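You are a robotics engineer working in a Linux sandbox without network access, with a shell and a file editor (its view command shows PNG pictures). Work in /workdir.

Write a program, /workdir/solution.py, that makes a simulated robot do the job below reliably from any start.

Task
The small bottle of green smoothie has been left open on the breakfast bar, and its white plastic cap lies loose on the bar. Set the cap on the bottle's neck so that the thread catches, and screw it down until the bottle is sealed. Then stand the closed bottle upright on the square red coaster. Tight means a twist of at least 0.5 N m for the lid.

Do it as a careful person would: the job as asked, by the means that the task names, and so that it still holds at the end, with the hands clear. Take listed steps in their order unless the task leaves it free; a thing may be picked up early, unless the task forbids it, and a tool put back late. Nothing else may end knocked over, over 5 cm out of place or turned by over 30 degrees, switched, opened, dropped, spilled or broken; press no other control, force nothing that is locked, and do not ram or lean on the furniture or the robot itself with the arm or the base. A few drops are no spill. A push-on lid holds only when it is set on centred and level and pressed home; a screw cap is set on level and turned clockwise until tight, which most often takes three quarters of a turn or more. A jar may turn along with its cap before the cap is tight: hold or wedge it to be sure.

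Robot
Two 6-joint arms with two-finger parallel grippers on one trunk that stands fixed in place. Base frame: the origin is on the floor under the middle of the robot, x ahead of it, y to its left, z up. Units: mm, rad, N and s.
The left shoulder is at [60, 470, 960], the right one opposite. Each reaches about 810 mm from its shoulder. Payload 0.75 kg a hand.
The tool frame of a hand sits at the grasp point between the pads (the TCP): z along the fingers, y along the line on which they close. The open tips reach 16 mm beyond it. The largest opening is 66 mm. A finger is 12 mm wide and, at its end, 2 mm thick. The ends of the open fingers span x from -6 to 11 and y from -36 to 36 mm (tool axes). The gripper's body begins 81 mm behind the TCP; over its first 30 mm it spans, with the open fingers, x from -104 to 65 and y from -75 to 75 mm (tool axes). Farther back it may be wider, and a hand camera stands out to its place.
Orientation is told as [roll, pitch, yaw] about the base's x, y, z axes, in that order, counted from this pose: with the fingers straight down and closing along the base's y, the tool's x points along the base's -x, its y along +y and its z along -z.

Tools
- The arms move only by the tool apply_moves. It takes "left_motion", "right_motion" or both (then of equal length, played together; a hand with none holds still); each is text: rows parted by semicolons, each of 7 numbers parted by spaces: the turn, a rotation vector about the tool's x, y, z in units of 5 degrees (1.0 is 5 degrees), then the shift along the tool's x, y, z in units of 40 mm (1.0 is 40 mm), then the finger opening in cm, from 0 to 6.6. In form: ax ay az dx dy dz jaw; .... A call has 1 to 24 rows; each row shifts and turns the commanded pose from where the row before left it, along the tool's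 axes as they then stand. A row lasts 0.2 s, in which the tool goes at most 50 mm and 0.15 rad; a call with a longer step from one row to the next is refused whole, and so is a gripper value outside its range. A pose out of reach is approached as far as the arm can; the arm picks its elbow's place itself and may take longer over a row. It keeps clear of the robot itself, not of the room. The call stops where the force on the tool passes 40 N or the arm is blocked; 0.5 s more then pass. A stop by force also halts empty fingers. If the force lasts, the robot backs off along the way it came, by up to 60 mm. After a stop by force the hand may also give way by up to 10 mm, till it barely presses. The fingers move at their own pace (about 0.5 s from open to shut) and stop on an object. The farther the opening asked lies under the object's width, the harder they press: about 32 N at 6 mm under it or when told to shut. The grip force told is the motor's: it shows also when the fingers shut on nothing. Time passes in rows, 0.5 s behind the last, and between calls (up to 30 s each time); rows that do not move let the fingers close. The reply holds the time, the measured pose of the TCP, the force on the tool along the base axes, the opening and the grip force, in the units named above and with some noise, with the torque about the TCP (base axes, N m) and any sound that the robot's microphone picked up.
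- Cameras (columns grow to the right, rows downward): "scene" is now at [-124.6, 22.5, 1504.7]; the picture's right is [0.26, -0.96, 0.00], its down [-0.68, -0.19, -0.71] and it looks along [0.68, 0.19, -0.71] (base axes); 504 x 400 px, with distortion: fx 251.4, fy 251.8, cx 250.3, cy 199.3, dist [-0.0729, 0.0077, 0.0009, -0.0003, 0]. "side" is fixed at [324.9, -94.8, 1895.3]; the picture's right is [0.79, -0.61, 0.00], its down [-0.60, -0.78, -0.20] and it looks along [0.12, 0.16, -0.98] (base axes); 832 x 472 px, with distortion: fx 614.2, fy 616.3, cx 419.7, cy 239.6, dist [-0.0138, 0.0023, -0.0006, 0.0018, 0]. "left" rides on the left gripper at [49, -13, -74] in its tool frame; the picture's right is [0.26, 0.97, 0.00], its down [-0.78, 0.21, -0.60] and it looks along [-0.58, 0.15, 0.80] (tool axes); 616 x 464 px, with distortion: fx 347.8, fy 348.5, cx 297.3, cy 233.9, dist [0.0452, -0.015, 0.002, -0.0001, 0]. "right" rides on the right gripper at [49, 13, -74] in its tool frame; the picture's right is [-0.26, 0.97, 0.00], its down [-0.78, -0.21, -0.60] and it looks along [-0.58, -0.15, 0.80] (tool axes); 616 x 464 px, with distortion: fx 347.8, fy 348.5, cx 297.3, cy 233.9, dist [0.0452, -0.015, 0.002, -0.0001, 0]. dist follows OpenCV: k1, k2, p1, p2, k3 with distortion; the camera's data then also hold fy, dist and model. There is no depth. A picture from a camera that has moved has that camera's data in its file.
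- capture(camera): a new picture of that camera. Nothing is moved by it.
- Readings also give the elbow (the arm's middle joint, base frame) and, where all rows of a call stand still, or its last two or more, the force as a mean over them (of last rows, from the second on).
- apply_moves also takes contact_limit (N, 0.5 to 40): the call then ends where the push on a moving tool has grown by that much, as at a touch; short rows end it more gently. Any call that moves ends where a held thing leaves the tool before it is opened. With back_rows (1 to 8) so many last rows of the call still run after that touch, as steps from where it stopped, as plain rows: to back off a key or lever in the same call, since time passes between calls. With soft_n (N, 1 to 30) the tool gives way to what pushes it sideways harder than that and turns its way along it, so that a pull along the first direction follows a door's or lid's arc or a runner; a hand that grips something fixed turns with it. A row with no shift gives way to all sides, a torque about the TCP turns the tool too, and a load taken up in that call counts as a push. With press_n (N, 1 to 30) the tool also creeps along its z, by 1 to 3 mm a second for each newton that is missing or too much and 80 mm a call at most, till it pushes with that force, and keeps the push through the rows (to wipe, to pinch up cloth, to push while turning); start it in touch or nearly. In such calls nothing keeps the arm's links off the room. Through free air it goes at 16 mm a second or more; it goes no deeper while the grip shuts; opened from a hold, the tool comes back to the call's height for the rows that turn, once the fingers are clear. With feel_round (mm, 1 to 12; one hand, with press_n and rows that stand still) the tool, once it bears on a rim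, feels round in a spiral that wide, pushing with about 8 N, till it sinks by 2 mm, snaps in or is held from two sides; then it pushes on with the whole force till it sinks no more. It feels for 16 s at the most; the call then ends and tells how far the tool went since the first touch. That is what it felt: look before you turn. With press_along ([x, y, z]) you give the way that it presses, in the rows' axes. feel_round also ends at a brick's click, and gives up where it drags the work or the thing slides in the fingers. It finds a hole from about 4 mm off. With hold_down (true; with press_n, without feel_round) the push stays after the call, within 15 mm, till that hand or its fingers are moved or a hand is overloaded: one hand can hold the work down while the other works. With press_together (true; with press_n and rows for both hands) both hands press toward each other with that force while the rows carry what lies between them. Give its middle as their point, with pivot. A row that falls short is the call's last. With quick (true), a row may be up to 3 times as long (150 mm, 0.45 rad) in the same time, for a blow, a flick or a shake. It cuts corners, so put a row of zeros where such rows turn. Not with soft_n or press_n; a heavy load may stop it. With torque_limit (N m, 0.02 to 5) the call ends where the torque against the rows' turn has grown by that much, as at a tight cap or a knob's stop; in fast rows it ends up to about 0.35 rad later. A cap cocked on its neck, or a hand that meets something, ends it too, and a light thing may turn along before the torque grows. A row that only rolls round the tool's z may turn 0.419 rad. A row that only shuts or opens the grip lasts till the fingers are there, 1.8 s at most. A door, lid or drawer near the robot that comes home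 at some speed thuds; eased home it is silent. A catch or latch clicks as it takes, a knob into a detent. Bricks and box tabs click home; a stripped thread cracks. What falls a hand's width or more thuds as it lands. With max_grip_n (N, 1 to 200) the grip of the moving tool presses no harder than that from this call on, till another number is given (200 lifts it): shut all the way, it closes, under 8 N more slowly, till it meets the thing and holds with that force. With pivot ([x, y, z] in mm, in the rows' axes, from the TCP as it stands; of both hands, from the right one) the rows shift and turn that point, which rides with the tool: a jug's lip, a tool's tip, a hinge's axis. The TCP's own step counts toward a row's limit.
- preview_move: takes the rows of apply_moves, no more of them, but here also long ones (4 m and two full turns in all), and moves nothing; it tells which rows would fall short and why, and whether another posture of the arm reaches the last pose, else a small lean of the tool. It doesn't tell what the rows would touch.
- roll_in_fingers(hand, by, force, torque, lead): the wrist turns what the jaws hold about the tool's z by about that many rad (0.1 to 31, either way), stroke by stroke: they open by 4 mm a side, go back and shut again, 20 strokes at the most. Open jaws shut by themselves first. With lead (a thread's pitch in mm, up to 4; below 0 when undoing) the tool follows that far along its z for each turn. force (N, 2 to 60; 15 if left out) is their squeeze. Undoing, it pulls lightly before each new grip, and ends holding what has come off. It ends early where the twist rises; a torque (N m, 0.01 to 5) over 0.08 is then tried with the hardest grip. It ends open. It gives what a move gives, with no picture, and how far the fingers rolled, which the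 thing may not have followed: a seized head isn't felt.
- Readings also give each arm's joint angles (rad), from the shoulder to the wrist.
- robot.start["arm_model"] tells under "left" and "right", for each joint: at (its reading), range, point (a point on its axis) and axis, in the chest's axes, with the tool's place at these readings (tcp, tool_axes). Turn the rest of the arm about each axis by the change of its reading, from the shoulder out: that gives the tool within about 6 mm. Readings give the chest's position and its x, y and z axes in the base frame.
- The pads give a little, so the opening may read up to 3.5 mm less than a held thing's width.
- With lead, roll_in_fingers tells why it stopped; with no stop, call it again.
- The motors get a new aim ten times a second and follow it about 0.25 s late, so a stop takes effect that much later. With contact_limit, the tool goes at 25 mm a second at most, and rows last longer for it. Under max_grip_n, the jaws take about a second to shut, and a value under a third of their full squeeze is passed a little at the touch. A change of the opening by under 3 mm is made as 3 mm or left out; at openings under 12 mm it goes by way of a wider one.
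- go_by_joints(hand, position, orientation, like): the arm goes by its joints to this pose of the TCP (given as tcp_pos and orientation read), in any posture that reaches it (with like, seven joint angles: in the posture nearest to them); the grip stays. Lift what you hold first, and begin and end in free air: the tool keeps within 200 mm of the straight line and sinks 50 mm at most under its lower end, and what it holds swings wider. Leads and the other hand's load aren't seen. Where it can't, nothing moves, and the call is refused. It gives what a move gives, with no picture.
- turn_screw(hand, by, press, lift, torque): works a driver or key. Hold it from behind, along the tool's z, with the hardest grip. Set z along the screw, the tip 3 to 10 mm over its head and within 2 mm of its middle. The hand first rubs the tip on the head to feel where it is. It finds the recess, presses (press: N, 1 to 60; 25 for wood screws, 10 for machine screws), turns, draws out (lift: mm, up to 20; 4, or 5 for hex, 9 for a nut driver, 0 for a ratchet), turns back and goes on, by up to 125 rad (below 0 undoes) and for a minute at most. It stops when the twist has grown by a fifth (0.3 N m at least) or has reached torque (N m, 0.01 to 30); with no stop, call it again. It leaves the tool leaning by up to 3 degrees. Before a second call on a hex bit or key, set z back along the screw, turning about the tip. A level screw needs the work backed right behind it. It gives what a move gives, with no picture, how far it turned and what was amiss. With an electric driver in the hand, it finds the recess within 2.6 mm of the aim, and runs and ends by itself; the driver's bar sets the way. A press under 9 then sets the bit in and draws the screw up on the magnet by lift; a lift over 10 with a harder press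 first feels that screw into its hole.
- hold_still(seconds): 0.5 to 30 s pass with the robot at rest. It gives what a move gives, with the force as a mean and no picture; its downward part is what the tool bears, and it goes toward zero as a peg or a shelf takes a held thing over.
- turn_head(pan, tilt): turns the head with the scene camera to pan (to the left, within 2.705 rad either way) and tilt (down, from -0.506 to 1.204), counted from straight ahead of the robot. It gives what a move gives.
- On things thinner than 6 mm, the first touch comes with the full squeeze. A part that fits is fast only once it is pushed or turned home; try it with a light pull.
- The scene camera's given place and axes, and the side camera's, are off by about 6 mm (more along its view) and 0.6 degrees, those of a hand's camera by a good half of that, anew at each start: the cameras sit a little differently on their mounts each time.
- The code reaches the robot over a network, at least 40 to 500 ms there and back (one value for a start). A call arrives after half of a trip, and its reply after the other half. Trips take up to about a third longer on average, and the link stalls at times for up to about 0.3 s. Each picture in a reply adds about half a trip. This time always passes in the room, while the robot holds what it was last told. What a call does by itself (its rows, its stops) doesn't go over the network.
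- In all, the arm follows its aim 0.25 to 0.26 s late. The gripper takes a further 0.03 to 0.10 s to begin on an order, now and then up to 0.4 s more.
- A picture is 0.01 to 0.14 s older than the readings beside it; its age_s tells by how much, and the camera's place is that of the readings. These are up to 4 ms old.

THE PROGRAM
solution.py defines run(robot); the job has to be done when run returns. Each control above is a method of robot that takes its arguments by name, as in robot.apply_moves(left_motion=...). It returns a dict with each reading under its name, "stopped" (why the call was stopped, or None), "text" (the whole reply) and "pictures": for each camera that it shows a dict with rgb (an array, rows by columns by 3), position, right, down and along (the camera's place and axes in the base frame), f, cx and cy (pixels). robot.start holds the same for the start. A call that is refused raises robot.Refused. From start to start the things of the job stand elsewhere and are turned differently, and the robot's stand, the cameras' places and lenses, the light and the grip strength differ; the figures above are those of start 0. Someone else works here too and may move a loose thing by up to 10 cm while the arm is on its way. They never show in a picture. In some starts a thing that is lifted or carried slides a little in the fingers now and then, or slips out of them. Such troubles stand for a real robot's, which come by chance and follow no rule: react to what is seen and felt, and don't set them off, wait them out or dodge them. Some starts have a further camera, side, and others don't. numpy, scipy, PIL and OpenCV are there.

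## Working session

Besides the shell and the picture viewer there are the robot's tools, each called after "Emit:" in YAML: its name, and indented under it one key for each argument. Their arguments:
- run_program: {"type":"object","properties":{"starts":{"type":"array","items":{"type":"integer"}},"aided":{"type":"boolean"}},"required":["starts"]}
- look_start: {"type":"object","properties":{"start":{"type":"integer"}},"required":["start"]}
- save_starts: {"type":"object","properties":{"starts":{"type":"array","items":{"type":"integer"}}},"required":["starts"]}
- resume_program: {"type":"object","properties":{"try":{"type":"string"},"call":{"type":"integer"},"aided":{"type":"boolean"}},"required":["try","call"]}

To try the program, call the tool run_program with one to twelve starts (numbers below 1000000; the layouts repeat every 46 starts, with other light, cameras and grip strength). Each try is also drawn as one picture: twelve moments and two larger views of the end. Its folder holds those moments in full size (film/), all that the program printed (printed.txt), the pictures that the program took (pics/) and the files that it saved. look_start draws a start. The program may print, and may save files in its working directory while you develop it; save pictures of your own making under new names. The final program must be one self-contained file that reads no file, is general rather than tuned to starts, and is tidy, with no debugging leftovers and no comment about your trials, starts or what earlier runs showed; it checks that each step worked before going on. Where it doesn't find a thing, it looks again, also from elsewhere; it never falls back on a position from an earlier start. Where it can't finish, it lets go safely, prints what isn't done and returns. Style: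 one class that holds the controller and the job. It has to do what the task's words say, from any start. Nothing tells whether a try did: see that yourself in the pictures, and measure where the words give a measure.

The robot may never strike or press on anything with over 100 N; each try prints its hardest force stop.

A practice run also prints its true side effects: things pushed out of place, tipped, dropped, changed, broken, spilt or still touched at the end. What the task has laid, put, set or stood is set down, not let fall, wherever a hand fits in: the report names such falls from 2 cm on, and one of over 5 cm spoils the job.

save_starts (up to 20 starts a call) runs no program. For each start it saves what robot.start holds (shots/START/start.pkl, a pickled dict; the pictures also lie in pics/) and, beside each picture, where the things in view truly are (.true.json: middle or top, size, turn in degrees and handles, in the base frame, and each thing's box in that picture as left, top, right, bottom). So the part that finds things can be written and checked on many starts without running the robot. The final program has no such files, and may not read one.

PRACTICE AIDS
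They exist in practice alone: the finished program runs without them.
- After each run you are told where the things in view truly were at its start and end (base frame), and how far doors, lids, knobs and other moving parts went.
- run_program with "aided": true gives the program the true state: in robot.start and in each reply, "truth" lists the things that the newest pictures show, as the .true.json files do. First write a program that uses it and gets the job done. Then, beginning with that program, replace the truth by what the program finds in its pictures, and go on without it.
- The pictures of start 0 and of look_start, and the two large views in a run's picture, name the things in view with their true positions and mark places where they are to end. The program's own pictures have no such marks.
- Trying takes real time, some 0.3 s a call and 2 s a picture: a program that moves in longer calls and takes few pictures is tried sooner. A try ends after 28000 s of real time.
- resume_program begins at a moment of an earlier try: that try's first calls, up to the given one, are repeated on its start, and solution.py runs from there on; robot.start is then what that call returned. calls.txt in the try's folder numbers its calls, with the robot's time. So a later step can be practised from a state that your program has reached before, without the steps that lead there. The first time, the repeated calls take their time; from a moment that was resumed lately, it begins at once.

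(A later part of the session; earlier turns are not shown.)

```bash
cd /workdir && ls runs | tail -20; for s in 7 4; do echo == $s; grep -n -E "neck|down|settle|SETBACK|grip|twist|cap " runs/020_start$s/say.txt | cut -c1-190 | sed -n 1,400p | awk 'NR>14' | head -75; done
```

```text
013_start7
014_start0
015_start0
016_start0
017_start0
018_start1
018_start2
018_start3
018_start4
018_start5
018_start6
019_start2
020_start1
020_start3
020_start4
020_start6
020_start7
020_start8
021_start6
021_start7
== 7
37:c64 p17 116s down 3.9 [ 0.1  -0.08  0.86] [-0.7, -1.9, 3.3] T [ 120.   39. -145.] t0 b5 t0
38:c65 p17 118s down 1.7 [-0.29  0.8  -0.15] [-0.8, -4.4, 3.0] T [ 120.   38. -142.] t0 b2 t0
39:c66 p17 119s down -0.5 [0.31 0.39 0.45] [-0.6, 3.3, 4.1] T [ 120.   39. -140.] t0 b0 t0
40:c67 p17 120s down -2.7 [0.39 0.38 2.64] [0.8, 5.4, 5.4] T [ 120.   39. -140.] t0 b0 t0
41:c69 p17 124s grip left 6.60 65.90 0.10 [309.97 121.4  983.72]
42:c75 p17 132s settle left True 1 [-0.3   1.02 -0.59] [ 0.1  0.1 -0.1] [0.4, -14.3, -6.3]
43:c75 p17 132s cap room=24 hand=left lean=20 take=-98 put=-53
47:c79 p19 140s note left cap [427.96 161.26]  err [-2.04  1.26]
49:c81 p19 145s settle left True 1 [ 0.22  0.28 -1.12] [ 0.1  0.2 -0.1] [15.0, -8.7, 1.9]
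50:c82 p20 145s over cap [0.67 0.89 0.04] 0.75
51:c87 p20 153s settle left True 2 [-0.17  0.42 -0.29] [ 0.2  0.1 -0.1] [1.7, -1.3, 6.1]
52:c88 p20 156s grip left 0.00 39.80 12.60 [428.97 165.33 936.65]
53:c89 p20 157s grip left 0.00 39.40 31.90 [429.07 165.33 936.55]
54:c92 p20 162s settle left True 1 [-0.04 -0.37 -1.41] [ 0.1 -0.  -0.2] [0.4, 0.2, -9.7]
56:c95 p20 168s settle left True 2 [ 0.57  0.31 -0.34] [ 0.1 -0.   0.1] [-2.2, 1.0, 3.6]
59:c96 p21 168s neck [ 0.04 -0.22] [0.9  0.86] off [ 1.01 -0.44 30.74] T [ 1.  0. 31.] t0 b0 t0
60:c97 p21 171s settle left True 1 [0.59 0.63 0.17] [-0.  -0.1  0.1] [11.1, -13.5, 8.2]
63:c98 p22 171s neck [ 0.   -0.17] [0.95 0.91] off [ 0.4   0.52 21.76] T [ 0.  1. 22.] t0 b0 t0
64:c102 p22 177s settle left True 4 [0.28 0.42 0.39] [-0.1 -0.2 -0.1] [8.2, -10.1, 4.7]
65:c103 p22 178s down 17.2 [-0.23  0.22 -0.  ] [2.1, -1.9, 7.5] T [ 0.  1. 17.] t0 b0 t0
66:c104 p22 180s down 15.0 [-0.33 -0.28  1.1 ] [2.5, -0.1, 7.4] T [ 0.  0. 16.] t0 b0 t0
67:c105 p22 181s down 12.8 [-0.13 -0.88  1.01] [-0.1, 3.3, 3.3] T [ 0. -1. 13.] t0 b0 t0
68:c106 p22 182s down 10.6 [-0.13  0.61  0.1 ] [8.8, -13.2, 6.5] T [ 0.  1. 10.] t0 b0 t0
69:c107 p22 183s down 8.4 [-0.03  0.61  1.5 ] [10.1, -13.8, 7.2] T [0. 1. 9.] t0 b0 t0
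70:c108 p22 185s down 6.2 [-0.04 -0.29  2.1 ] [11.3, -13.6, 7.0] T [0. 0. 8.] t0 b0 t0
71:c109 p22 186s down 4.0 [-0.44 -0.09 -0.3 ] [2.1, -0.5, 6.3] T [-1.  0.  3.] t0 b0 t0
72:c110 p22 187s down 1.8 [-0.44 -0.39 -0.1 ] [0.8, -2.4, 7.0] T [0. 0. 1.] t0 b0 t0
73:c111 p22 188s down -0.4 [ 0.06 -0.29  0.9 ] [0.7, -3.1, 9.9] T [0. 0. 0.] t0 b0 t0
74:c112 p22 190s down -2.6 [0.55 0.61 3.09] [7.4, -11.5, 7.0] T [0. 0. 0.] t0 b0 t0
75:c114 p22 192s grip left 6.60 65.90 0.00 [ 307.99  127.28 1076.59]
76:c117 p22 197s settle left True 1 [ 0.44 -0.42  0.32] [ 0.2 -0.1 -0.5] [-9.5, 11.9, -10.6]
84:c125 p24 215s settle right True 2 [0.54 0.34 0.54] [ 0.2 -0.1 -0.1] [-0.4, -10.9, 2.8]
86:c129 p25 219s settle right True 1 [-0.72 -0.6  -0.09] [0.  0.1 0. ] [-4.0, -13.6, 2.9]
88:c135 p26 227s settle right True 1 [ 0.08 -0.05 -0.7 ] [ 0.1  0.1 -0.1] [-4.2, -15.2, 1.5]
89:c136 p26 228s grip right 0.00 52.60 32.60 [310.49 123.8  983.31]
91:c138 p26 234s settle left True 1 [-2.34 -1.37 -0.69] [ 0.5 -0.4  0.3] [13.1, -19.7, 11.2]
92:c139 p27 234s over cap [-0.01 -3.4   4.97] 0.66
93:c142 p27 239s settle left True 2 [-0.4  -0.52 -0.76] [-0.3 -0.  -0.1] [-7.0, 9.1, -6.5]
94:c143 p27 241s grip left 0.00 39.00 33.30 [ 309.8   120.52 1079.42]
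95:c144 p27 242s twist 9 0.08 39.00 [-10.8, 15.6, -7.5]
96:c145 p27 244s twist 17 0.04 39.00 [-0.1, -1.1, 3.7]
97:c146 p27 245s twist 26 0.11 39.00 [-6.8, 7.8, -0.5]
98:c147 p27 246s twist 34 0.09 39.00 [-1.4, 0.2, 2.3]
99:c148 p27 248s twist 43 0.09 39.00 [-0.2, -0.3, 3.9]
100:c149 p27 249s twist 52 0.03 39.00 [-0.8, 0.0, 2.9]
101:c150 p27 251s twist 60 0.03 39.00 [-0.3, -0.6, 3.8]
102:c151 p27 252s twist 69 0.09 39.00 [-10.4, 12.3, -4.9]
103:c152 p27 254s twist 77 0.05 39.00 [-7.1, 11.2, -3.7]
104:c153 p27 255s twist 86 0.07 39.00 [-7.5, 10.8, -1.4]
105:c154 p27 256s twist 95 0.10 39.00 [0.8, -0.8, 4.2]
106:c155 p27 259s grip left 6.60 65.90 0.10 [ 311.9   122.51 1078.63]
107:c158 p27 270s settle left True 3 [-1.79  1.28 -1.55] [0.3 0.1 0.1] [14.0, -17.9, 9.0]
108:c159 p28 270s over cap [ 2.98 -1.24 -1.41] 0.58
109:c161 p28 274s settle left True 2 [-0.08 -0.07 -0.72] [ 0.1  0.  -0.1] [3.1, -2.7, 6.2]
110:c162 p28 275s grip left 0.00 39.40 32.70 [ 312.91  119.83 1077.76]
111:c163 p28 277s twist 9 0.13 39.40 [0.8, -1.5, 5.1]
112:c164 p28 278s twist 17 0.09 39.40 [3.1, -3.7, 9.3]
113:c165 p28 280s twist 26 0.08 39.40 [9.1, -12.5, 17.9]
114:c166 p28 281s twist 34 0.08 39.40 [3.3, -2.4, 9.7]
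115:c167 p28 283s twist 43 0.10 39.40 [-4.9, 6.7, -0.2]
116:c168 p28 284s twist 52 0.09 39.40 [-1.2, 2.4, 4.0]
117:c169 p28 285s twist 60 0.08 39.40 [0.1, 3.0, 3.4]
118:c170 p28 287s twist 69 0.12 39.40 [4.2, -5.8, 11.5]
119:c171 p28 288s twist 77 0.09 39.40 [7.2, -8.5, 15.9]
120:c172 p28 290s twist 86 0.10 39.40 [0.8, 0.6, 7.9]
121:c173 p28 291s twist 95 0.08 39.40 [-0.5, 1.9, 6.3]
122:c174 p28 293s grip left 6.60 65.90 0.10 [ 311.81  122.03 1076.97]
123:c178 p28 306s settle left True 4 [0.42 0.13 2.28] [-0.2 -0.1 -0.1] [9.7, -11.9, 4.9]
124:c179 p29 306s over cap [ 0.4   0.18 -1.18] 0.59
125:c180 p29 308s settle left True 1 [-0.76  0.36  0.37] [ 0.   0.  -0.1] [10.1, -16.5, 8.3]
126:c181 p29 310s grip left 0.00 39.00 33.10 [ 312.51  120.23 1076.76]
127:c182 p29 312s twist 9 0.11 39.00 [5.8, -8.8, 1.9]
128:c183 p29 313s twist 17 0.06 39.00 [6.0, -7.3, 0.8]
129:c184 p29 314s twist 26 0.09 39.00 [3.1, -4.4, 0.5]
130:c185 p29 316s twist 34 0.09 39.00 [10.5, -15.5, 9.5]
== 4
37:c68 p19 118s down 2.5 [-0.29 -0.4  -0.01] [0.3, -1.3, 4.0] T [ 137.  -57. -140.] t0 b0 t1
38:c69 p19 119s down 0.3 [ 0.06 -0.74  2.21] [0.3, -2.6, 6.7] T [ 137.  -57. -140.] t0 b0 t1
39:c70 p19 120s down -1.9 [ 0.42 -0.41  4.17] [2.8, -0.7, 5.8] T [ 137.  -57. -140.] t0 b0 t1
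40:c72 p19 123s grip left 6.60 65.80 0.00 [354.73 165.75 982.62]
41:c78 p19 132s settle left True 1 [ 0.56 -0.74  0.22] [-0.1 -0.1 -0. ] [11.1, -5.5, -7.4]
42:c78 p19 132s cap room=24 hand=left lean=15 take=-53 put=-45
46:c82 p21 139s note left cap [489.45 108.47]  err [ 9.45 -1.53]
48:c84 p21 144s settle left True 1 [ 1.68 -0.72 -1.3 ] [-0.2 -0.1 -0.1] [11.6, -10.4, -1.2]
49:c85 p22 144s over cap [-0.53  1.49  2.18] 0.87
50:c90 p22 152s settle left True 2 [0.03 0.23 1.14] [-0.1 -0.1  0.2] [3.3, -2.3, 5.6]
51:c91 p22 154s grip left 0.00 39.60 12.70 [488.4  111.59 938.2 ]
52:c92 p22 156s grip left 0.00 39.20 31.20 [488.5  111.59 938.2 ]
53:c95 p22 160s settle left True 1 [ 0.26 -0.52 -0.8 ] [0.1 0.2 0. ] [0.8, 0.4, -8.5]
55:c97 p22 165s settle left True 1 [0.07 0.55 1.29] [-0.2 -0.2  0. ] [-0.4, -2.0, 6.1]
58:c98 p23 165s neck [-0.68  1.01] [0.81 0.89] off [ 1.64 -1.17 27.11] T [ 2. -1. 27.] t5 b0 t0
59:c102 p23 172s settle left True 4 [-0.56  0.43 -0.68] [0.1 0.  0.1] [6.8, -9.5, 2.1]
62:c103 p24 172s neck [-0.29 -0.45] [0.8  0.79] off [-0.    0.93 20.86] T [ 0.  1. 21.] t2 b0 t0
63:c107 p24 178s settle left True 4 [ 0.63 -0.5   0.49] [-0.   0.1  0.1] [-7.5, 8.7, -6.0]
64:c108 p24 180s down 17.3 [0.23 0.49 0.59] [10.7, -13.5, 7.2] T [ 0.  0. 17.] t2 b0 t0
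65:c109 p24 181s down 15.1 [-0.16  0.8   0.83] [11.7, -11.8, 6.6] T [ 0.  1. 15.] t2 b0 t0
66:c110 p24 182s down 12.9 [ 1.2  -0.53 -2.13] [-1.8, 1.7, 3.7] T [ 1. -1. 10.] t2 b0 t0
67:c111 p24 183s down 10.7 [-0.89  0.68  0.25] [10.1, -13.0, 7.5] T [-1.  1. 10.] t2 b0 t0
68:c112 p24 184s down 8.5 [ 0.58 -0.27 -2.97] [-2.9, 4.0, 1.1] T [ 0. -1.  5.] t2 b0 t0
69:c113 p24 186s down 6.3 [ 0.34 -0.62  0.13] [10.4, -11.8, 6.6] T [ 0. -1.  6.] t2 b0 t0
70:c114 p24 187s down 4.1 [ 0.37 -0.31 -0.23] [9.5, -12.4, 6.9] T [ 0. -1.  3.] t2 b0 t0
71:c116 p24 190s grip left 6.60 66.00 0.00 [ 347.55  167.25 1084.9 ]
72:c119 p24 194s settle left True 1 [ 0.42  0.25 -0.3 ] [-0.  -0.1  0.1] [-10.6, 10.3, -9.7]
80:c130 p26 216s settle right True 5 [-0.19 -0.36  0.7 ] [-0.  -0.1  0. ] [3.6, 16.5, -6.7]
82:c134 p27 221s settle right True 1 [-0.63  0.21  1.05] [ 0.3 -0.   0.2] [-4.2, -17.9, 2.5]
84:c140 p28 228s settle right True 1 [-0.65  0.67  0.13] [-0.2 -0.1  0.1] [-5.9, -19.1, 2.9]
85:c141 p28 230s grip right 0.00 52.40 32.80 [350.44 167.55 984.15]
87:c143 p28 235s settle left True 1 [-1.07 -1.63  0.41] [ 0.2 -0.3 -0. ] [-1.0, 0.6, 3.3]
88:c144 p29 235s over cap [-2.2  -1.67  3.72] 0.68
89:c146 p29 239s settle left True 1 [ 1.17 -0.16 -0.18] [ 0. -0.  0.] [14.5, -15.7, 7.6]
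90:c147 p29 240s grip left 0.00 39.20 33.00 [ 350.26  164.26 1079.07]
91:c148 p29 242s twist 9 0.12 39.20 [10.8, -12.2, 5.1]
92:c149 p29 243s twist 17 0.06 39.20 [11.6, -11.2, 4.8]
93:c150 p29 245s twist 26 0.05 39.20 [6.6, -7.4, -0.7]
94:c151 p29 246s twist 34 0.09 39.20 [8.5, -8.0, 1.4]
95:c152 p29 247s twist 43 0.10 39.20 [12.8, -14.1, 7.6]
96:c153 p29 249s twist 52 0.06 39.20 [6.6, -7.1, 0.5]
97:c154 p29 250s twist 60 0.10 39.20 [3.5, -4.0, -0.2]
98:c155 p29 252s twist 69 0.05 39.20 [1.3, -1.9, -0.3]
99:c156 p29 253s twist 77 0.00 39.20 [6.6, -7.0, 0.7]
100:c157 p29 254s twist 86 0.13 39.20 [11.6, -11.2, 5.4]
101:c158 p29 256s twist 95 0.06 39.20 [3.8, -3.6, 0.8]
102:c159 p29 258s grip left 6.60 66.00 0.10 [ 349.46  165.24 1078.18]
103:c161 p29 268s settle left True 2 [-2.57  1.3   0.45] [-0.2  0.   0. ] [6.6, -6.6, 1.4]
104:c162 p30 268s over cap [ 0.93  1.02 -2.4 ] 0.70
105:c163 p30 270s settle left True 1 [-0.17 -0.8   0.52] [ 0.1 -0.3  0. ] [-9.8, 10.5, -6.1]
106:c164 p30 272s grip left 0.00 39.20 32.90 [ 351.07  163.95 1076.76]
107:c165 p30 273s twist 9 0.09 39.20 [-7.4, 7.1, 0.3]
108:c166 p30 275s twist 17 0.07 39.20 [-7.1, 6.8, -1.1]
109:c167 p30 276s twist 26 0.06 39.20 [-7.7, 6.7, -0.1]
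110:c168 p30 278s twist 34 0.13 39.20 [-0.3, -3.1, 5.5]
111:c169 p30 279s twist 43 0.11 39.20 [-2.0, -0.3, 4.8]
112:c170 p30 280s twist 52 0.09 39.20 [-5.4, 3.3, 0.2]
113:c171 p30 282s twist 60 0.12 39.20 [-1.1, -0.8, 5.0]
114:c172 p30 283s twist 69 0.06 39.20 [-0.1, -0.9, 4.1]
115:c173 p30 285s twist 77 0.07 39.20 [-3.9, 3.1, -0.3]
116:c174 p30 286s twist 86 0.09 39.20 [-8.4, 6.5, 0.6]
117:c175 p30 287s twist 95 0.11 39.20 [-0.1, -0.7, 5.6]
118:c176 p30 289s grip left 6.60 66.00 0.10 [ 353.33  164.16 1075.52]
119:c180 p30 302s settle left True 4 [ 0.25 -0.79  2.26] [-0.6 -0.4  0.1] [-9.1, 9.1, -6.1]
120:c181 p31 302s over cap [ 2.04 -0.11 -0.74] 0.69
121:c183 p31 305s settle left True 2 [-0.05  0.43  0.06] [ 0.1 -0.1 -0.3] [-5.8, 7.4, -2.8]
122:c184 p31 307s grip left 0.00 39.60 33.30 [ 352.73  165.37 1075.64]
123:c185 p31 308s twist 9 0.09 39.60 [-4.5, 3.8, 1.0]
124:c186 p31 310s twist 17 0.12 39.60 [1.0, 0.2, 4.8]
125:c187 p31 311s twist 26 0.07 39.60 [-0.4, 0.3, 5.1]
126:c188 p31 313s twist 34 0.10 39.60 [0.0, 0.4, 5.5]
127:c189 p31 314s twist 43 0.07 39.60 [0.4, 0.1, 5.5]
128:c190 p31 315s twist 52 0.08 39.60 [-6.3, 6.6, 0.1]
129:c191 p31 317s twist 60 0.32 39.60 [0.0, 0.6, 4.7]
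130:c192 p31 318s twist 64 0.36 39.60 [-5.3, 4.5, 1.0]
```

```bash
cd /workdir && for s in 3 8; do echo == $s; grep -E "neck|down|SETBACK|grip|cap |tilt|in hand" runs/020_start$s/say.txt | cut -c1-170 | head -110; done
```

```text
== 3
c4 p0 8s note scene cap [439.42 -34.26]  
c23 p9 55s note scene cap [431.89 -40.34]  err [ 1.89 -0.34]
c39 p12 99s grip right 0.00 52.30 32.90 [ 562.38 -139.4   982.48]
c76 p24 147s down 15.8 [-0.02  0.19 -0.  ] [0.1, -1.7, 1.6] T [ 127.  -41. -157.] t0 b17 t0
c77 p24 148s down 13.6 [-0.24 -0.16 -0.02] [0.5, 4.9, 2.1] T [ 127.  -41. -155.] t0 b15 t0
c78 p24 150s down 11.4 [-0.16 -0.32 -0.73] [0.7, 4.4, 1.9] T [ 127.  -40. -152.] t0 b12 t0
c79 p24 151s down 9.2 [ 0.14 -0.27 -0.55] [-0.6, 1.9, 1.8] T [ 127.  -41. -150.] t0 b10 t0
c80 p24 153s down 7.0 [-0.05  1.02 -0.95] [-1.9, -22.8, -1.7] T [ 127.  -42. -148.] t0 b8 t0
c81 p24 154s down 4.8 [-0.05  0.61  0.75] [1.8, 18.5, -3.6] T [ 127.  -41. -147.] t0 b7 t0
c82 p24 156s down 2.6 [ 0.02 -0.43  1.84] [2.3, 17.6, -4.0] T [ 127.  -41. -146.] t0 b6 t0
c83 p24 157s down 0.4 [-0.12 -0.4   0.92] [-0.3, 3.8, 2.0] T [ 127.  -41. -143.] t0 b3 t0
c84 p24 158s down -1.8 [-0.45 -0.42  0.12] [-1.0, -18.8, -0.7] T [ 128.  -41. -140.] t0 b0 t0
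c85 p24 160s down -4.0 [-0.44 -0.21  2.32] [-2.6, -19.1, 1.5] T [ 128.  -41. -140.] t0 b0 t0
c86 p24 161s down -6.2 [0.36 0.96 4.71] [-2.5, -21.3, 3.0] T [ 127.  -42. -140.] t0 b0 t0
c88 p24 164s grip right 6.60 66.00 0.00 [309.44   0.99 983.66]
c94 p24 174s cap room=18 hand=right lean=25 take=90 put=60
c98 p26 183s note right cap [434.   -41.43]  err [ 4.   -1.43]
c101 p27 189s over cap [ 0.65 -0.64  0.84] 0.79
c106 p27 200s grip right 0.00 40.00 12.50 [434.64 -45.62 935.62]
c107 p27 202s grip right 0.00 39.50 31.50 [434.65 -45.52 935.52]
c113 p28 212s tilt 0.05 0.76
c113 p28 212s in hand [-1.66  0.    4.62] [-2.85 -0.61  6.91] 0.76
c113 p28 212s neck [-0.55 -0.16] [0.78 0.82] off [ 0.86  2.41 28.79] T [ 0.  2. 30.] t0 b0 t0
c115 p29 216s tilt -0.12 0.78
c115 p29 216s in hand [-2.85 -0.61  6.91] [-2.84 -0.49  7.01] 0.78
c115 p29 216s neck [0.09 0.14] [0.93 0.81] off [ 0.07 -0.12 20.46] T [ 0.  0. 21.] t0 b0 t0
c118 p29 222s down 16.6 [ 0.62 -0.02  0.31] [1.5, 5.3, 7.6] T [ 0.  0. 16.] t0 b0 t0
c119 p29 223s down 14.4 [-0.79  0.17  0.39] [11.5, 19.8, 9.9] T [-1.  0. 14.] t0 b0 t0
c120 p29 225s down 12.2 [-0.48  0.26  1.4 ] [9.6, 20.9, 8.4] T [-1.  0. 13.] t0 b0 t0
c121 p29 226s down 10.0 [ 0.53 -1.05  2.08] [8.7, 19.3, 6.8] T [ 0. -1. 12.] t0 b0 t0
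c122 p29 228s down 7.8 [-0.36  0.44  1.28] [3.4, 3.7, 9.8] T [-1.  0.  9.] t0 b0 t0
c123 p29 229s down 5.6 [-0.64  0.33  0.49] [1.9, 5.5, 7.5] T [-1.  0.  5.] t0 b0 t0
c124 p29 230s down 3.4 [ 0.17 -0.27 -0.13] [2.1, 4.4, 6.8] T [ 0. -1.  3.] t0 b0 t0
c125 p29 232s down 1.2 [-0.03 -0.66  1.67] [5.2, 11.8, 3.0] T [-1. -1.  2.] t0 b0 t0
c126 p29 233s down -1.0 [0.48 0.6  1.56] [11.4, 18.2, 9.2] T [0. 0. 0.] t0 b0 t0
c127 p29 235s down -3.2 [0.39 0.49 3.77] [9.7, 18.4, 10.6] T [0. 0. 0.] t0 b0 t0
c128 p29 236s down -5.4 [-0.01 -0.23  6.08] [8.9, 16.2, 8.8] T [-1.  0.  0.] t0 b0 t0
c130 p29 240s grip right 6.60 65.50 0.10 [ 302.57   -4.52 1074.98]
c152 p33 282s grip left 0.00 53.60 33.20 [305.95  -2.03 983.46]
c173 p40 308s down 16.2 [ 1.02 -0.25 -0.16] [1.5, -0.4, 1.7] T [-1.  0.  0.] t0 b16 t0
c174 p40 309s down 14.0 [-0.57 -0.15 -2.13] [-7.9, 8.8, 0.5] T [1. 0. 0.] t1 b11 t1
c175 p40 311s down 11.8 [ 0.05 -0.12 -1.67] [-2.4, 4.6, 1.8] T [0. 0. 0.] t0 b10 t0
c176 p40 312s down 9.6 [ 1.19 -0.37  0.97] [2.7, -5.0, 3.1] T [-1.  1.  0.] t1 b10 t1
c177 p40 314s down 7.4 [ 1.21 -0.06  0.61] [1.6, -4.6, 3.0] T [-1.  1.  0.] t0 b8 t0
c178 p40 315s down 5.2 [ 0.45  1.11 -2.65] [3.4, -6.0, 1.1] T [1. 0. 0.] t0 b2 t0
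c179 p40 316s down 3.0 [-2.33 -0.42 -1.97] [-13.7, 19.1, 0.1] T [0. 0. 0.] t0 b1 t0
c180 p40 318s down 0.8 [-0.34 -0.22 -0.14] [-14.2, 16.7, 0.6] T [0. 0. 0.] t0 b0 t0
c181 p40 319s down -1.4 [ 0.18 -0.2   1.93] [1.7, -2.5, 3.1] T [0. 1. 0.] t0 b0 t0
c183 p40 323s grip left 6.60 65.50 0.00 [ 400.09 -166.31  983.58]
c209 p43 366s grip left 0.00 53.60 32.90 [ 400.48 -166.65  985.44]
c212 p44 373s over cap [ 3.58 -4.1   0.02] 0.40
c212 p44 373s SETBACK the cap isn't under the fingers
c213 p44 376s grip right 6.60 65.50 0.10 [ 398.85 -164.13 1098.83]
c215 p44 379s grip left 6.60 65.50 0.00 [ 400.95 -166.04  988.97]
c244 p48 436s grip left 0.00 53.60 32.90 [ 400.75 -166.7   984.32]
c247 p49 444s over cap [ 1.75 -6.11 -0.02] 0.43
c247 p49 444s SETBACK the cap isn't under the fingers
c248 p49 447s grip right 6.60 65.50 0.00 [ 400.76 -164.   1098.32]
c250 p49 450s grip left 6.60 65.50 0.20 [ 400.85 -167.8   984.04]
c277 p53 504s grip left 0.00 53.30 33.30 [ 400.   -168.55  983.24]
c280 p54 511s over cap [ 1.85 -5.34  0.01] 0.42
c280 p54 511s SETBACK the cap isn't under the fingers
c281 p54 514s grip right 6.60 65.50 0.00 [ 399.77 -164.98 1100.61]
c283 p54 518s grip left 6.60 66.00 0.00 [ 400.28 -169.47  983.07]
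c308 p58 569s grip left 0.00 53.60 33.20 [ 399.76 -168.58  984.74]
c312 p59 577s over cap [ 1.   -6.24 -0.02] 0.45
c316 p59 585s grip right 0.00 38.50 33.10 [ 401.77 -173.63 1076.1 ]
c328 p59 605s grip right 6.60 65.50 0.00 [ 400.34 -175.02 1076.29]
c332 p60 617s over cap [ 0.02  2.05 -0.  ] 0.37
c332 p60 617s SETBACK the cap isn't under the fingers
== 8
c4 p0 8s note scene cap [431.8  -36.27]  
c23 p9 48s note scene cap [416.58 -41.8 ]  err [-13.42  -1.8 ]
c23 p9 48s cap room=27 hand=right lean=20 take=53 put=30
c27 p11 68s note right cap [428.99 -45.06]  err [-1.01 -5.06]
c31 p12 74s over cap [-0.07 -0.34  0.69] 0.88
c38 p12 86s grip right 0.00 39.70 14.30 [428.35 -47.65 939.81]
c39 p12 88s grip right 0.00 39.40 28.10 [428.89 -47.36 940.29]
c46 p13 98s tilt 0.31 0.78
c46 p13 98s in hand [0.95 0.   7.09] [-0.27  0.61  8.07] 0.79
c46 p13 98s neck [-1.61 -2.04] [0.5 0.6] off [ 2.11  3.01 34.89] T [-1.  2. 34.] t0 b0 t0
c48 p14 101s tilt 0.46 0.71
c48 p14 101s in hand [-0.27  0.61  8.07] [-0.39  0.66  8.38] 0.72
c48 p14 101s neck [-0.6  -0.17] [0.53 0.67] off [ 0.88  0.18 24.  ] T [-3. -2. 23.] t0 b0 t0
c50 p14 106s down 16.7 [-0.    0.04  0.44] [14.6, 9.0, 5.9] T [-4. -2. 18.] t0 b0 t0
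c51 p14 107s down 14.5 [-0.09  0.12  0.93] [17.1, 11.1, 9.5] T [-4. -2. 17.] t0 b0 t0
c52 p14 108s down 12.3 [ 0.31 -0.67  0.39] [16.1, 12.3, 9.4] T [-4. -3. 14.] t0 b0 t0
c53 p14 109s down 10.1 [-0.46  0.23  0.83] [18.5, 10.2, 8.5] T [-5. -2. 12.] t0 b0 t0
c54 p14 110s down 7.9 [-0.14  0.2   0.73] [17.5, 11.6, 10.1] T [-5. -2. 10.] t0 b0 t0
c55 p14 112s down 5.7 [-0.19  0.66  1.42] [17.9, 11.9, 9.5] T [-5. -1.  9.] t0 b0 t0
c56 p14 113s down 3.5 [-0.38  0.21  3.39] [18.3, 12.2, 11.0] T [-5. -2.  8.] t0 b0 t0
c60 p15 116s tilt -0.07 0.75
c60 p15 116s in hand [-0.39  0.66  8.38] [0.03 0.6  8.4 ] 0.74
c60 p15 116s neck [-0.25 -0.34] [0.6  0.69] off [ 0.04 -0.45 25.82] T [-4. -2. 25.] t0 b0 t0
c62 p15 120s down 16.7 [ 0.26 -0.03 -1.26] [17.8, 12.1, 9.7] T [-5. -1. 17.] t0 b0 t0
c63 p15 122s down 14.5 [ 0.71 -0.2  -1.72] [18.4, 10.7, 9.5] T [-4. -2. 14.] t0 b0 t0
c64 p15 123s down 12.3 [-1.65 -0.35 -1.27] [11.0, 6.2, 1.5] T [-6. -2. 13.] t0 b0 t0
c65 p15 124s down 10.1 [ 0.75 -0.04 -1.12] [3.3, 3.5, 9.3] T [-4. -1. 11.] t0 b0 t0
c66 p15 125s down 7.9 [ 0.31 -0.85 -1.02] [3.4, 0.6, 7.3] T [-5. -2.  9.] t0 b0 t0
c67 p15 126s down 5.7 [1.69 0.19 0.65] [8.0, 5.7, 13.6] T [-4. -1.  8.] t1 b0 t1
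c68 p15 128s down 3.5 [ 0.45 -0.36  3.18] [15.4, 9.5, 7.2] T [-4. -2.  8.] t0 b0 t0
c72 p16 131s tilt 0.21 0.73
c72 p16 131s in hand [0.03 0.6  8.4 ] [0.1  0.33 8.17] 0.73
c72 p16 131s neck [-0.06 -0.23] [0.58 0.68] off [-0.91  0.31 25.57] T [-5. -2. 24.] t0 b0 t0
c76 p16 138s down 16.9 [-0.37 -0.29  0.09] [-7.2, -5.0, -4.4] T [-5. -3. 19.] t0 b0 t0
c77 p16 139s down 14.7 [-0.34  0.77  1.96] [1.7, 0.0, 7.9] T [-5. -2. 18.] t0 b0 t0
c78 p16 140s down 12.5 [0.28 0.52 1.54] [16.9, 10.7, 8.2] T [-4. -3. 15.] t0 b0 t0
c79 p16 141s down 10.3 [ 0.16 -0.67 -0.02] [17.1, 11.8, 9.6] T [-4. -4. 12.] t0 b0 t0
c80 p16 143s down 8.1 [ 0.13 -0.61 -0.56] [18.0, 11.3, 9.8] T [-4. -3.  9.] t0 b0 t0
c81 p16 144s down 5.9 [-0.01  0.69  0.34] [1.1, 0.5, 5.9] T [-4. -2.  8.] t1 b0 t0
c82 p16 145s down 3.7 [-0.05 -0.13  3.03] [-2.5, -0.7, 4.5] T [-5. -3.  8.] t1 b0 t0
c86 p17 149s tilt -0.27 0.73
c86 p17 149s in hand [0.1  0.33 8.17] [0.25 0.5  8.11] 0.71
c86 p17 149s neck [-0.17 -0.1 ] [0.5 0.7] off [-0.56  0.65 25.82] T [-5. -1. 25.] t0 b0 t0
c88 p17 152s down 17.0 [-0.54  1.24 -1.62] [18.9, 11.5, 10.5] T [-4.  0. 17.] t1 b0 t0
c89 p17 154s down 14.8 [ 1.01 -1.75 -1.12] [18.4, 13.4, 9.9] T [-2. -2. 15.] t1 b0 t0
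c90 p17 155s down 12.6 [ 0.17  0.   -1.7 ] [19.5, 11.6, 10.1] T [-3. -1. 13.] t1 b0 t0
c91 p17 156s down 10.4 [ 0.51  0.17 -0.74] [14.7, 9.6, 5.9] T [-3. -1. 11.] t1 b0 t0
c92 p17 157s down 8.2 [ 0.11 -0.13 -0.72] [17.4, 11.5, 9.3] T [-3. -1.  9.] t1 b0 t0
c93 p17 158s down 6.0 [-0.28  0.18  0.94] [13.3, 7.8, 5.2] T [-3. -1.  8.] t1 b0 t0
c94 p17 160s down 3.8 [1.27 0.05 2.34] [7.3, 4.3, 14.1] T [-3. -1.  8.] t1 b0 t1
c98 p18 163s tilt 0.08 0.72
c98 p18 163s in hand [0.25 0.5  8.11] [-0.16  0.65  8.35] 0.72
c98 p18 163s neck [0.31 0.18] [0.54 0.64] off [-0.12  0.53 25.44] T [-4. -1. 24.] t1 b0 t0
c101 p18 168s down 16.0 [0.05 0.11 1.12] [16.6, 12.1, 9.7] T [-6. -2. 19.] t1 b0 t0
c102 p18 170s down 13.8 [-0.05 -0.09  2.32] [15.8, 11.7, 9.2] T [-6. -2. 18.] t1 b0 t0
c103 p18 171s down 11.6 [ 0.04 -0.6   4.38] [10.0, 6.7, 5.2] T [-6. -3. 18.] t1 b0 t0
c104 p18 172s down 9.4 [-0.59 -0.88  4.83] [14.4, 9.4, 8.4] T [-7. -3. 16.] t1 b0 t0
c105 p18 173s down 7.2 [-0.56 -0.72  4.04] [15.2, 9.6, 8.7] T [-7. -3. 13.] t1 b0 t0
c106 p18 174s down 5.0 [0.04 0.72 3.05] [15.4, 10.6, 7.4] T [-6. -2. 10.] t1 b0 t0
c107 p18 176s down 2.8 [0.02 0.31 5.03] [11.3, 7.5, 5.1] T [-6. -2. 10.] t1 b0 t0
c108 p18 177s down 0.6 [0.02 0.11 7.32] [11.8, 6.7, 9.1] T [-6. -2.  9.] t1 b0 t0
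c113 p19 182s tilt -0.11 0.72
c113 p19 182s in hand [-0.16  0.65  8.35] [-0.11  0.38  8.12] 0.72
c113 p19 182s neck [ 0.12 -0.08] [0.56 0.68] off [-0.14  1.15 24.74] T [-4. -1. 23.] t1 b0 t0
c116 p19 186s down 17.0 [-0.4   0.07  0.43] [17.4, 12.1, 9.3] T [-3. -3. 19.] t1 b0 t0
c117 p19 187s down 14.8 [ 0.13  0.02 -0.01] [18.7, 11.3, 8.9] T [-2. -3. 16.] t1 b0 t0
c118 p19 189s down 12.6 [ 0.12 -0.16  2.13] [9.1, 6.7, 3.4] T [-2. -3. 16.] t1 b0 t0
c119 p19 190s down 10.4 [-0.07 -0.39  0.26] [16.2, 11.8, 9.0] T [-3. -3. 12.] t1 b0 t0
c120 p19 191s down 8.2 [ 0.16 -0.22  1.13] [16.8, 10.6, 9.5] T [-2. -3. 11.] t1 b0 t0
c121 p19 192s down 6.0 [0.09 0.09 0.8 ] [17.8, 10.8, 8.6] T [-2. -3.  8.] t1 b0 t0
c122 p19 194s down 3.8 [0.   0.04 2.82] [17.3, 10.3, 11.3] T [-2. -3.  8.] t1 b0 t0
c123 p19 195s down 1.6 [-0.16  0.03  4.89] [17.3, 9.7, 11.9] T [-2. -3.  8.] t1 b0 t0
c127 p20 198s tilt -0.37 0.72
c127 p20 198s in hand [-0.11  0.38  8.12] [0.23 0.81 7.74] 0.73
c127 p20 198s neck [-0.36  0.16] [0.56 0.7 ] off [ 0.49  0.02 24.05] T [-3. -2. 22.] t1 b0 t0
c131 p20 205s down 16.5 [ 0.04 -0.02  1.01] [14.7, 10.4, 7.2] T [-5.  0. 19.] t1 b0 t0
c132 p20 206s down 14.3 [-0.16 -0.22  1.92] [14.4, 10.3, 10.3] T [-5.  0. 17.] t1 b0 t0
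c133 p20 207s down 12.1 [ 0.29  0.1  -1.68] [17.4, 12.3, 9.3] T [-4.  0. 12.] t1 b0 t0
c134 p20 208s down 9.9 [-0.09 -0.12 -2.88] [18.8, 12.1, 9.1] T [-5.  0.  9.] t1 b0 t0
c135 p20 210s down 7.7 [ 0.3  -0.14  0.2 ] [1.5, 1.2, -6.3] T [-4.  0.  9.] t1 b0 t0
c136 p20 211s down 5.5 [-0.62  0.37  1.88] [5.9, 3.6, 0.1] T [-5.  1.  9.] t1 b0 t0
c141 p21 216s tilt -0.18 0.75
c141 p21 216s in hand [0.23 0.81 7.74] [-0.2   0.51  8.46] 0.74
c141 p21 216s neck [ 0.55 -0.07] [0.62 0.7 ] off [ 0.82  0.11 24.8 ] T [-3. -2. 24.] t1 b0 t0
c144 p21 221s down 15.8 [ 0.35 -0.17  0.6 ] [19.0, 11.2, 9.5] T [-5. -4. 18.] t1 b0 t0
c145 p21 222s down 13.6 [-0.14 -0.06  0.74] [17.6, 12.4, 8.9] T [-5. -4. 16.] t1 b0 t0
c146 p21 224s down 11.4 [ 0.49 -0.11  0.71] [16.6, 12.7, 9.9] T [-5. -4. 14.] t1 b0 t0
c147 p21 225s down 9.2 [-0.32 -0.69  0.54] [17.8, 12.5, 8.8] T [-5. -5. 11.] t1 b0 t0
c148 p21 226s down 7.0 [-0.14  0.61  0.46] [19.1, 11.4, 9.4] T [-5. -3.  9.] t1 b0 t0
c149 p21 227s down 4.8 [0.49 0.77 1.44] [5.1, 4.3, 10.4] T [-5. -3.  8.] t1 b0 t0
c150 p21 228s down 2.6 [0.5  0.69 3.58] [10.0, 8.6, 17.4] T [-5. -3.  8.] t1 b0 t0
c156 p22 234s tilt -0.61 0.74
c156 p22 234s in hand [-0.2   0.51  8.46] [-0.17  0.48  8.19] 0.70
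c156 p22 234s neck [-0.03 -0.3 ] [0.56 0.67] off [ 0.05  0.11 25.29] T [-4. -2. 24.] t1 b0 t0
c161 p22 242s down 16.3 [-0.08  0.49  1.19] [16.2, 9.6, 10.4] T [-2. -1. 19.] t1 b0 t0
c162 p22 244s down 14.1 [-0.17  0.35 -0.02] [16.2, 11.6, 9.0] T [-2. -1. 16.] t1 b0 t0
c163 p22 245s down 11.9 [ 0.3  -0.94  0.11] [16.8, 12.1, 9.1] T [-1. -2. 13.] t1 b0 t0
c164 p22 246s down 9.7 [ 0.55 -0.18  0.3 ] [17.5, 10.5, 9.1] T [-1. -1. 12.] t1 b0 t0
c165 p22 247s down 7.5 [-0.01  0.76 -0.71] [17.3, 11.7, 8.6] T [-2.  0.  8.] t1 b0 t0
c166 p22 248s down 5.3 [-0.39  0.19  1.2 ] [17.3, 12.9, 9.9] T [-2. -1.  8.] t1 b0 t0
c167 p22 250s down 3.1 [ 0.42 -0.36  2.93] [1.9, 2.4, 10.7] T [-1.  0.  8.] t1 b0 t0
c172 p23 254s tilt -0.91 0.75
c172 p23 254s in hand [-0.17  0.48  8.19] [0.22 0.28 7.77] 0.76
c172 p23 254s neck [-0.24 -0.23] [0.56 0.68] off [-1.11 -0.7  25.09] T [-5. -3. 23.] t1 b0 t0
c175 p23 260s down 16.6 [ 0.58  0.04 -0.7 ] [18.7, 13.1, 10.7] T [-6. -1. 17.] t1 b0 t0
c176 p23 261s down 14.4 [-0.14 -0.98 -0.78] [17.8, 12.3, 9.3] T [-7. -2. 15.] t1 b0 t0
c177 p23 262s down 12.2 [-0.01 -0.1  -0.8 ] [-2.2, -1.8, 2.8] T [-7. -1. 13.] t1 b0 t0
c178 p23 264s down 10.0 [ 0.02  0.32 -0.43] [16.9, 12.8, 9.4] T [-6. -1. 11.] t1 b0 t0
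c179 p23 265s down 7.8 [-0.09 -0.49 -0.42] [17.5, 12.3, 9.6] T [-6. -1.  9.] t1 b0 t0
c180 p23 266s down 5.6 [ 0.19 -0.36  1.46] [18.4, 10.1, 8.6] T [-6. -1.  8.] t2 b0 t0
```

```bash
cd /workdir && cat t16.py; cat t17.py; cat t20.py; cat fake.py | head -60; cat mont.py tab2.py | head -50
```

```text
from t14 import *
import sys
from rl import _L
def fit5(j,view,top,axis,side,shape,spread,reach=6):
    part=CAP_TOP._replace(outline=solid(shape),within=0.5)
    base=np.c_[np.cross(side,axis),side,axis]
    def pose(points,v): return top+v[:3]+points@(base@turn([v[4],v[3],0])).T
    v,sh=j.fit(view,[part],pose,np.zeros(5),np.array(spread),reach)
    return top+v[:3],(base@turn([v[4],v[3],0]))[:,2],sh[0],v
def shape(R=20.15,Rt=19.2,c=1.3,H=15): return [(0,Rt),(-c*.35,Rt+(R-Rt)*.7),(-c,R),(-H,R)]
if __name__=='__main__':
  runs=['015_start0','016_start0','017_start0']+['018_start%d'%k for k in range(1,7)]
  ims=[]
  for run,i in aims(runs):
    j,v=moment(run,i); h=v.camera; v.hidden[:]=False; v.hidden[:3]=True
    p,R=j.tool(h); T=_L[run][1][i+1]['truth'] if i+1<len(_L[run][1]) else None
    C=pickle.load(open(f'/workdir/runs/{run}/calls.pkl','rb')); c=_L[run][1][i]['call']
    T={x['name']:x for x in C[c-1][3]['truth']}
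    if 'lid' not in T or 'smoothie bottle' not in T: print(run,i,'no truth'); continue
    side=unit(R[:,1]*[1,1,0]); ahead=np.cross(side,UP); ahead*=np.sign(ahead@(p-v.place))
    top,axis,sh,val=fit5(j,v,p+R@[-1,0,4.5],UP,side,shape(),[4,4,4,.15,.03]); d1=v.dbg
    mid=top-7.5*axis
    v.hidden|=silhouette(v,solid([(1,21.5),(-16,21.5)],top,axis))
    b=np.array(T['smoothie bottle']['centre']); l=np.array(T['lid']['centre'])
    out=[]
    for parts,sz in (([JUICE,RING],.01),([RING],.01),([RING],5)):
        w,s2=j.fit(v,parts,np.add,at(j.spots['bottle'],j.bar),np.array([8,8,sz]),5)
        e=(mid-w)-(l-b+[0,0,74])
        out.append('%5.1f %5.1f %5.1f (%.2f)'%(e@ahead,e@side,e[2],s2[-1]))
    print(run,i,'lean %.0f'%np.degrees(np.arccos(-R[2,2])),'rise %.0f'%(l[2]-1062),'sh %.2f'%sh,'tilt',np.degrees([axis@ahead,axis@side]).round(1),T['lid']['tilt'],'tool',((top-p)@R).round(1),'|',' | '.join(out),'dz %.1f'%(w[2]-j.bar))
    ims.append(crop(v,solid([(0,21),(-55,21)],top),300,1.15,dbg=d1+v.dbg))
  mont(ims[:15],'tmp/m.png',5)
from t16 import *
from rl import _L
runs=['015_start0','016_start0','017_start0']+['018_start%d'%k for k in (1,2,4,5)]
D=[]
for run,i in aims(runs):
    j,v=moment(run,i); h=v.camera
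    C=pickle.load(open(f'/workdir/runs/{run}/calls.pkl','rb')); c=_L[run][1][i]['call']
    D.append((run,i,j,v,{x['name']:x for x in C[c-1][3]['truth']}))
def trial(name,sh,tilt,sz,power=1,show=False):
    E=[]
    for run,i,j,v,T in D:
        v.hidden[:]=False; v.hidden[:3]=True
        j.shade=lambda view,c:CapJob.shade(view,c)**(power if c=='white' else 1)
        p,R=j.tool(v.camera)
        side=unit(R[:,1]*[1,1,0]); ahead=np.cross(side,UP); ahead*=np.sign(ahead@(p-v.place))
        ax=UP if run!='018_start1' else unit(UP+np.radians(5)*ahead)
        top,axis,s,val=fit5(j,v,p+R@[-1,0,4.5],ax,side,sh,[4,4,4,tilt,.001])
        mid=top-7.5*axis
        v.hidden|=silhouette(v,solid([(1,21.5),(-16,21.5)],top,axis))
        b=np.array(T['smoothie bottle']['centre']); l=np.array(T['lid']['centre'])
        w,s2=j.fit(v,[RING],np.add,at(j.spots['bottle'],j.bar),np.array([8,8,sz]),5)
        e=(mid-w)-(l-b+[0,0,74]); E.append([e@ahead,e@side,e[2],np.degrees(val[3])*np.sign(np.cross(side,UP)@ahead),s])
    E=np.array(E); print(name,'mean',E.mean(0),'sd',E.std(0))
    if show: print(E.T)
if __name__=='__main__':
  for pw in (1,.5):
    for R,Rt,H in ((20.15,19.2,15),(19.8,18.9,15),(20.3,18.8,14.5)):
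      for tilt in (.15,.001):
        trial('pw %.1f R %.2f H %.1f tilt %.3f'%(pw,R,H,tilt),shape(R,Rt,1.3,H),tilt,.01,pw)
from rl import *
import sys
ims=[]
for a in sys.argv[1:]:
    run,i=a.split(':'); j,v=moment(run,int(i)); v.hidden[:]=False; ims.append(crop(v,None,616)[76:540] if v.camera!='scene' else crop(v,None,616)[64:528])
mont(ims,'tmp/m.png',3 if len(ims)>4 else 2)
# kinematic stand-in for the robot, to catch code errors offline
from lib import *
exec(open('/workdir/dev.py').read())
class Sim:
    Refused=ValueError
    def __init__(s,start,pics): s.start=start; s.st=dict(start); s.pics=pics; s.calls=0
    def apply_moves(s,**k):
        s.calls+=1
        for h in HANDS:
            if h+'_motion' in k:
                p=np.array(s.st[h+'_tcp_pos'],float); R=Rotation.from_euler('xyz',s.st[h+'_orientation']).as_matrix()@FINGERS_DOWN
                for row in k[h+'_motion'].split(';'):
                    r=np.array(row.split(),float); p=p+R@r[3:6]*40; R=R@turn(r[:3]*np.radians(5))
                s.st={**s.st,h+'_tcp_pos':p,h+'_orientation':Rotation.from_matrix(R@FINGERS_DOWN).as_euler('xyz')}
        return s.st
    def turn_head(s,**k): return s.st
    def capture(s,camera): return {'pictures':{camera:s.pics[camera]}}
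import sys,cv2,numpy as np
def mont(files,out,cols=3,w=None,labels=True):
    ims=[]
    for f in files:
        im=cv2.imread(f) if isinstance(f,str) else f
        if w: im=cv2.resize(im,(w,int(im.shape[0]*w/im.shape[1])),interpolation=cv2.INTER_AREA if w<im.shape[1] else cv2.INTER_CUBIC)
        if labels and isinstance(f,str):
            im=im.copy(); cv2.putText(im,f[-38:],(3,12),0,0.42,(0,255,255),1)
        ims.append(im)
    H=max(i.shape[0] for i in ims);W=max(i.shape[1] for i in ims)
    rows=(len(ims)+cols-1)//cols
    M=np.zeros((rows*H,cols*W,3),np.uint8)
    for k,i in enumerate(ims):
        M[k//cols*H:k//cols*H+i.shape[0],k%cols*W:k%cols*W+i.shape[1]]=i
    cv2.imwrite(out,M)
if __name__=='__main__':
    mont(sys.argv[4:],sys.argv[1],int(sys.argv[2]),int(sys.argv[3]) or None)
import pickle,json,glob,os
def things(i):
    th={}
    for f in glob.glob(f'/workdir/shots/{i}/pics/*.true.json'):
        for t in json.load(open(f))['things']: th[t['name']]=t
    return th
if __name__=='__main__':
  for i in sorted(int(d) for d in os.listdir('shots')):
    s=pickle.load(open(f'shots/{i}/start.pkl','rb')); th=things(i)
    g=lambda n:tuple(int(v) for v in th[n]['centre'][:2]) if n in th else None
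    print(i,'cap',g('lid'),'bot',g('smoothie bottle'),'coa',g('coaster'),'lab',g('date labeler'),'spr',g('spray bottle'),'L',[int(v) for v in s['left_tcp_pos']],'R',[int(v) for v in s['right_tcp_pos']])
  print(s['arm_model']); print(s.keys()); print(sorted(set(k for i in range(30) for k in things(i))))
```

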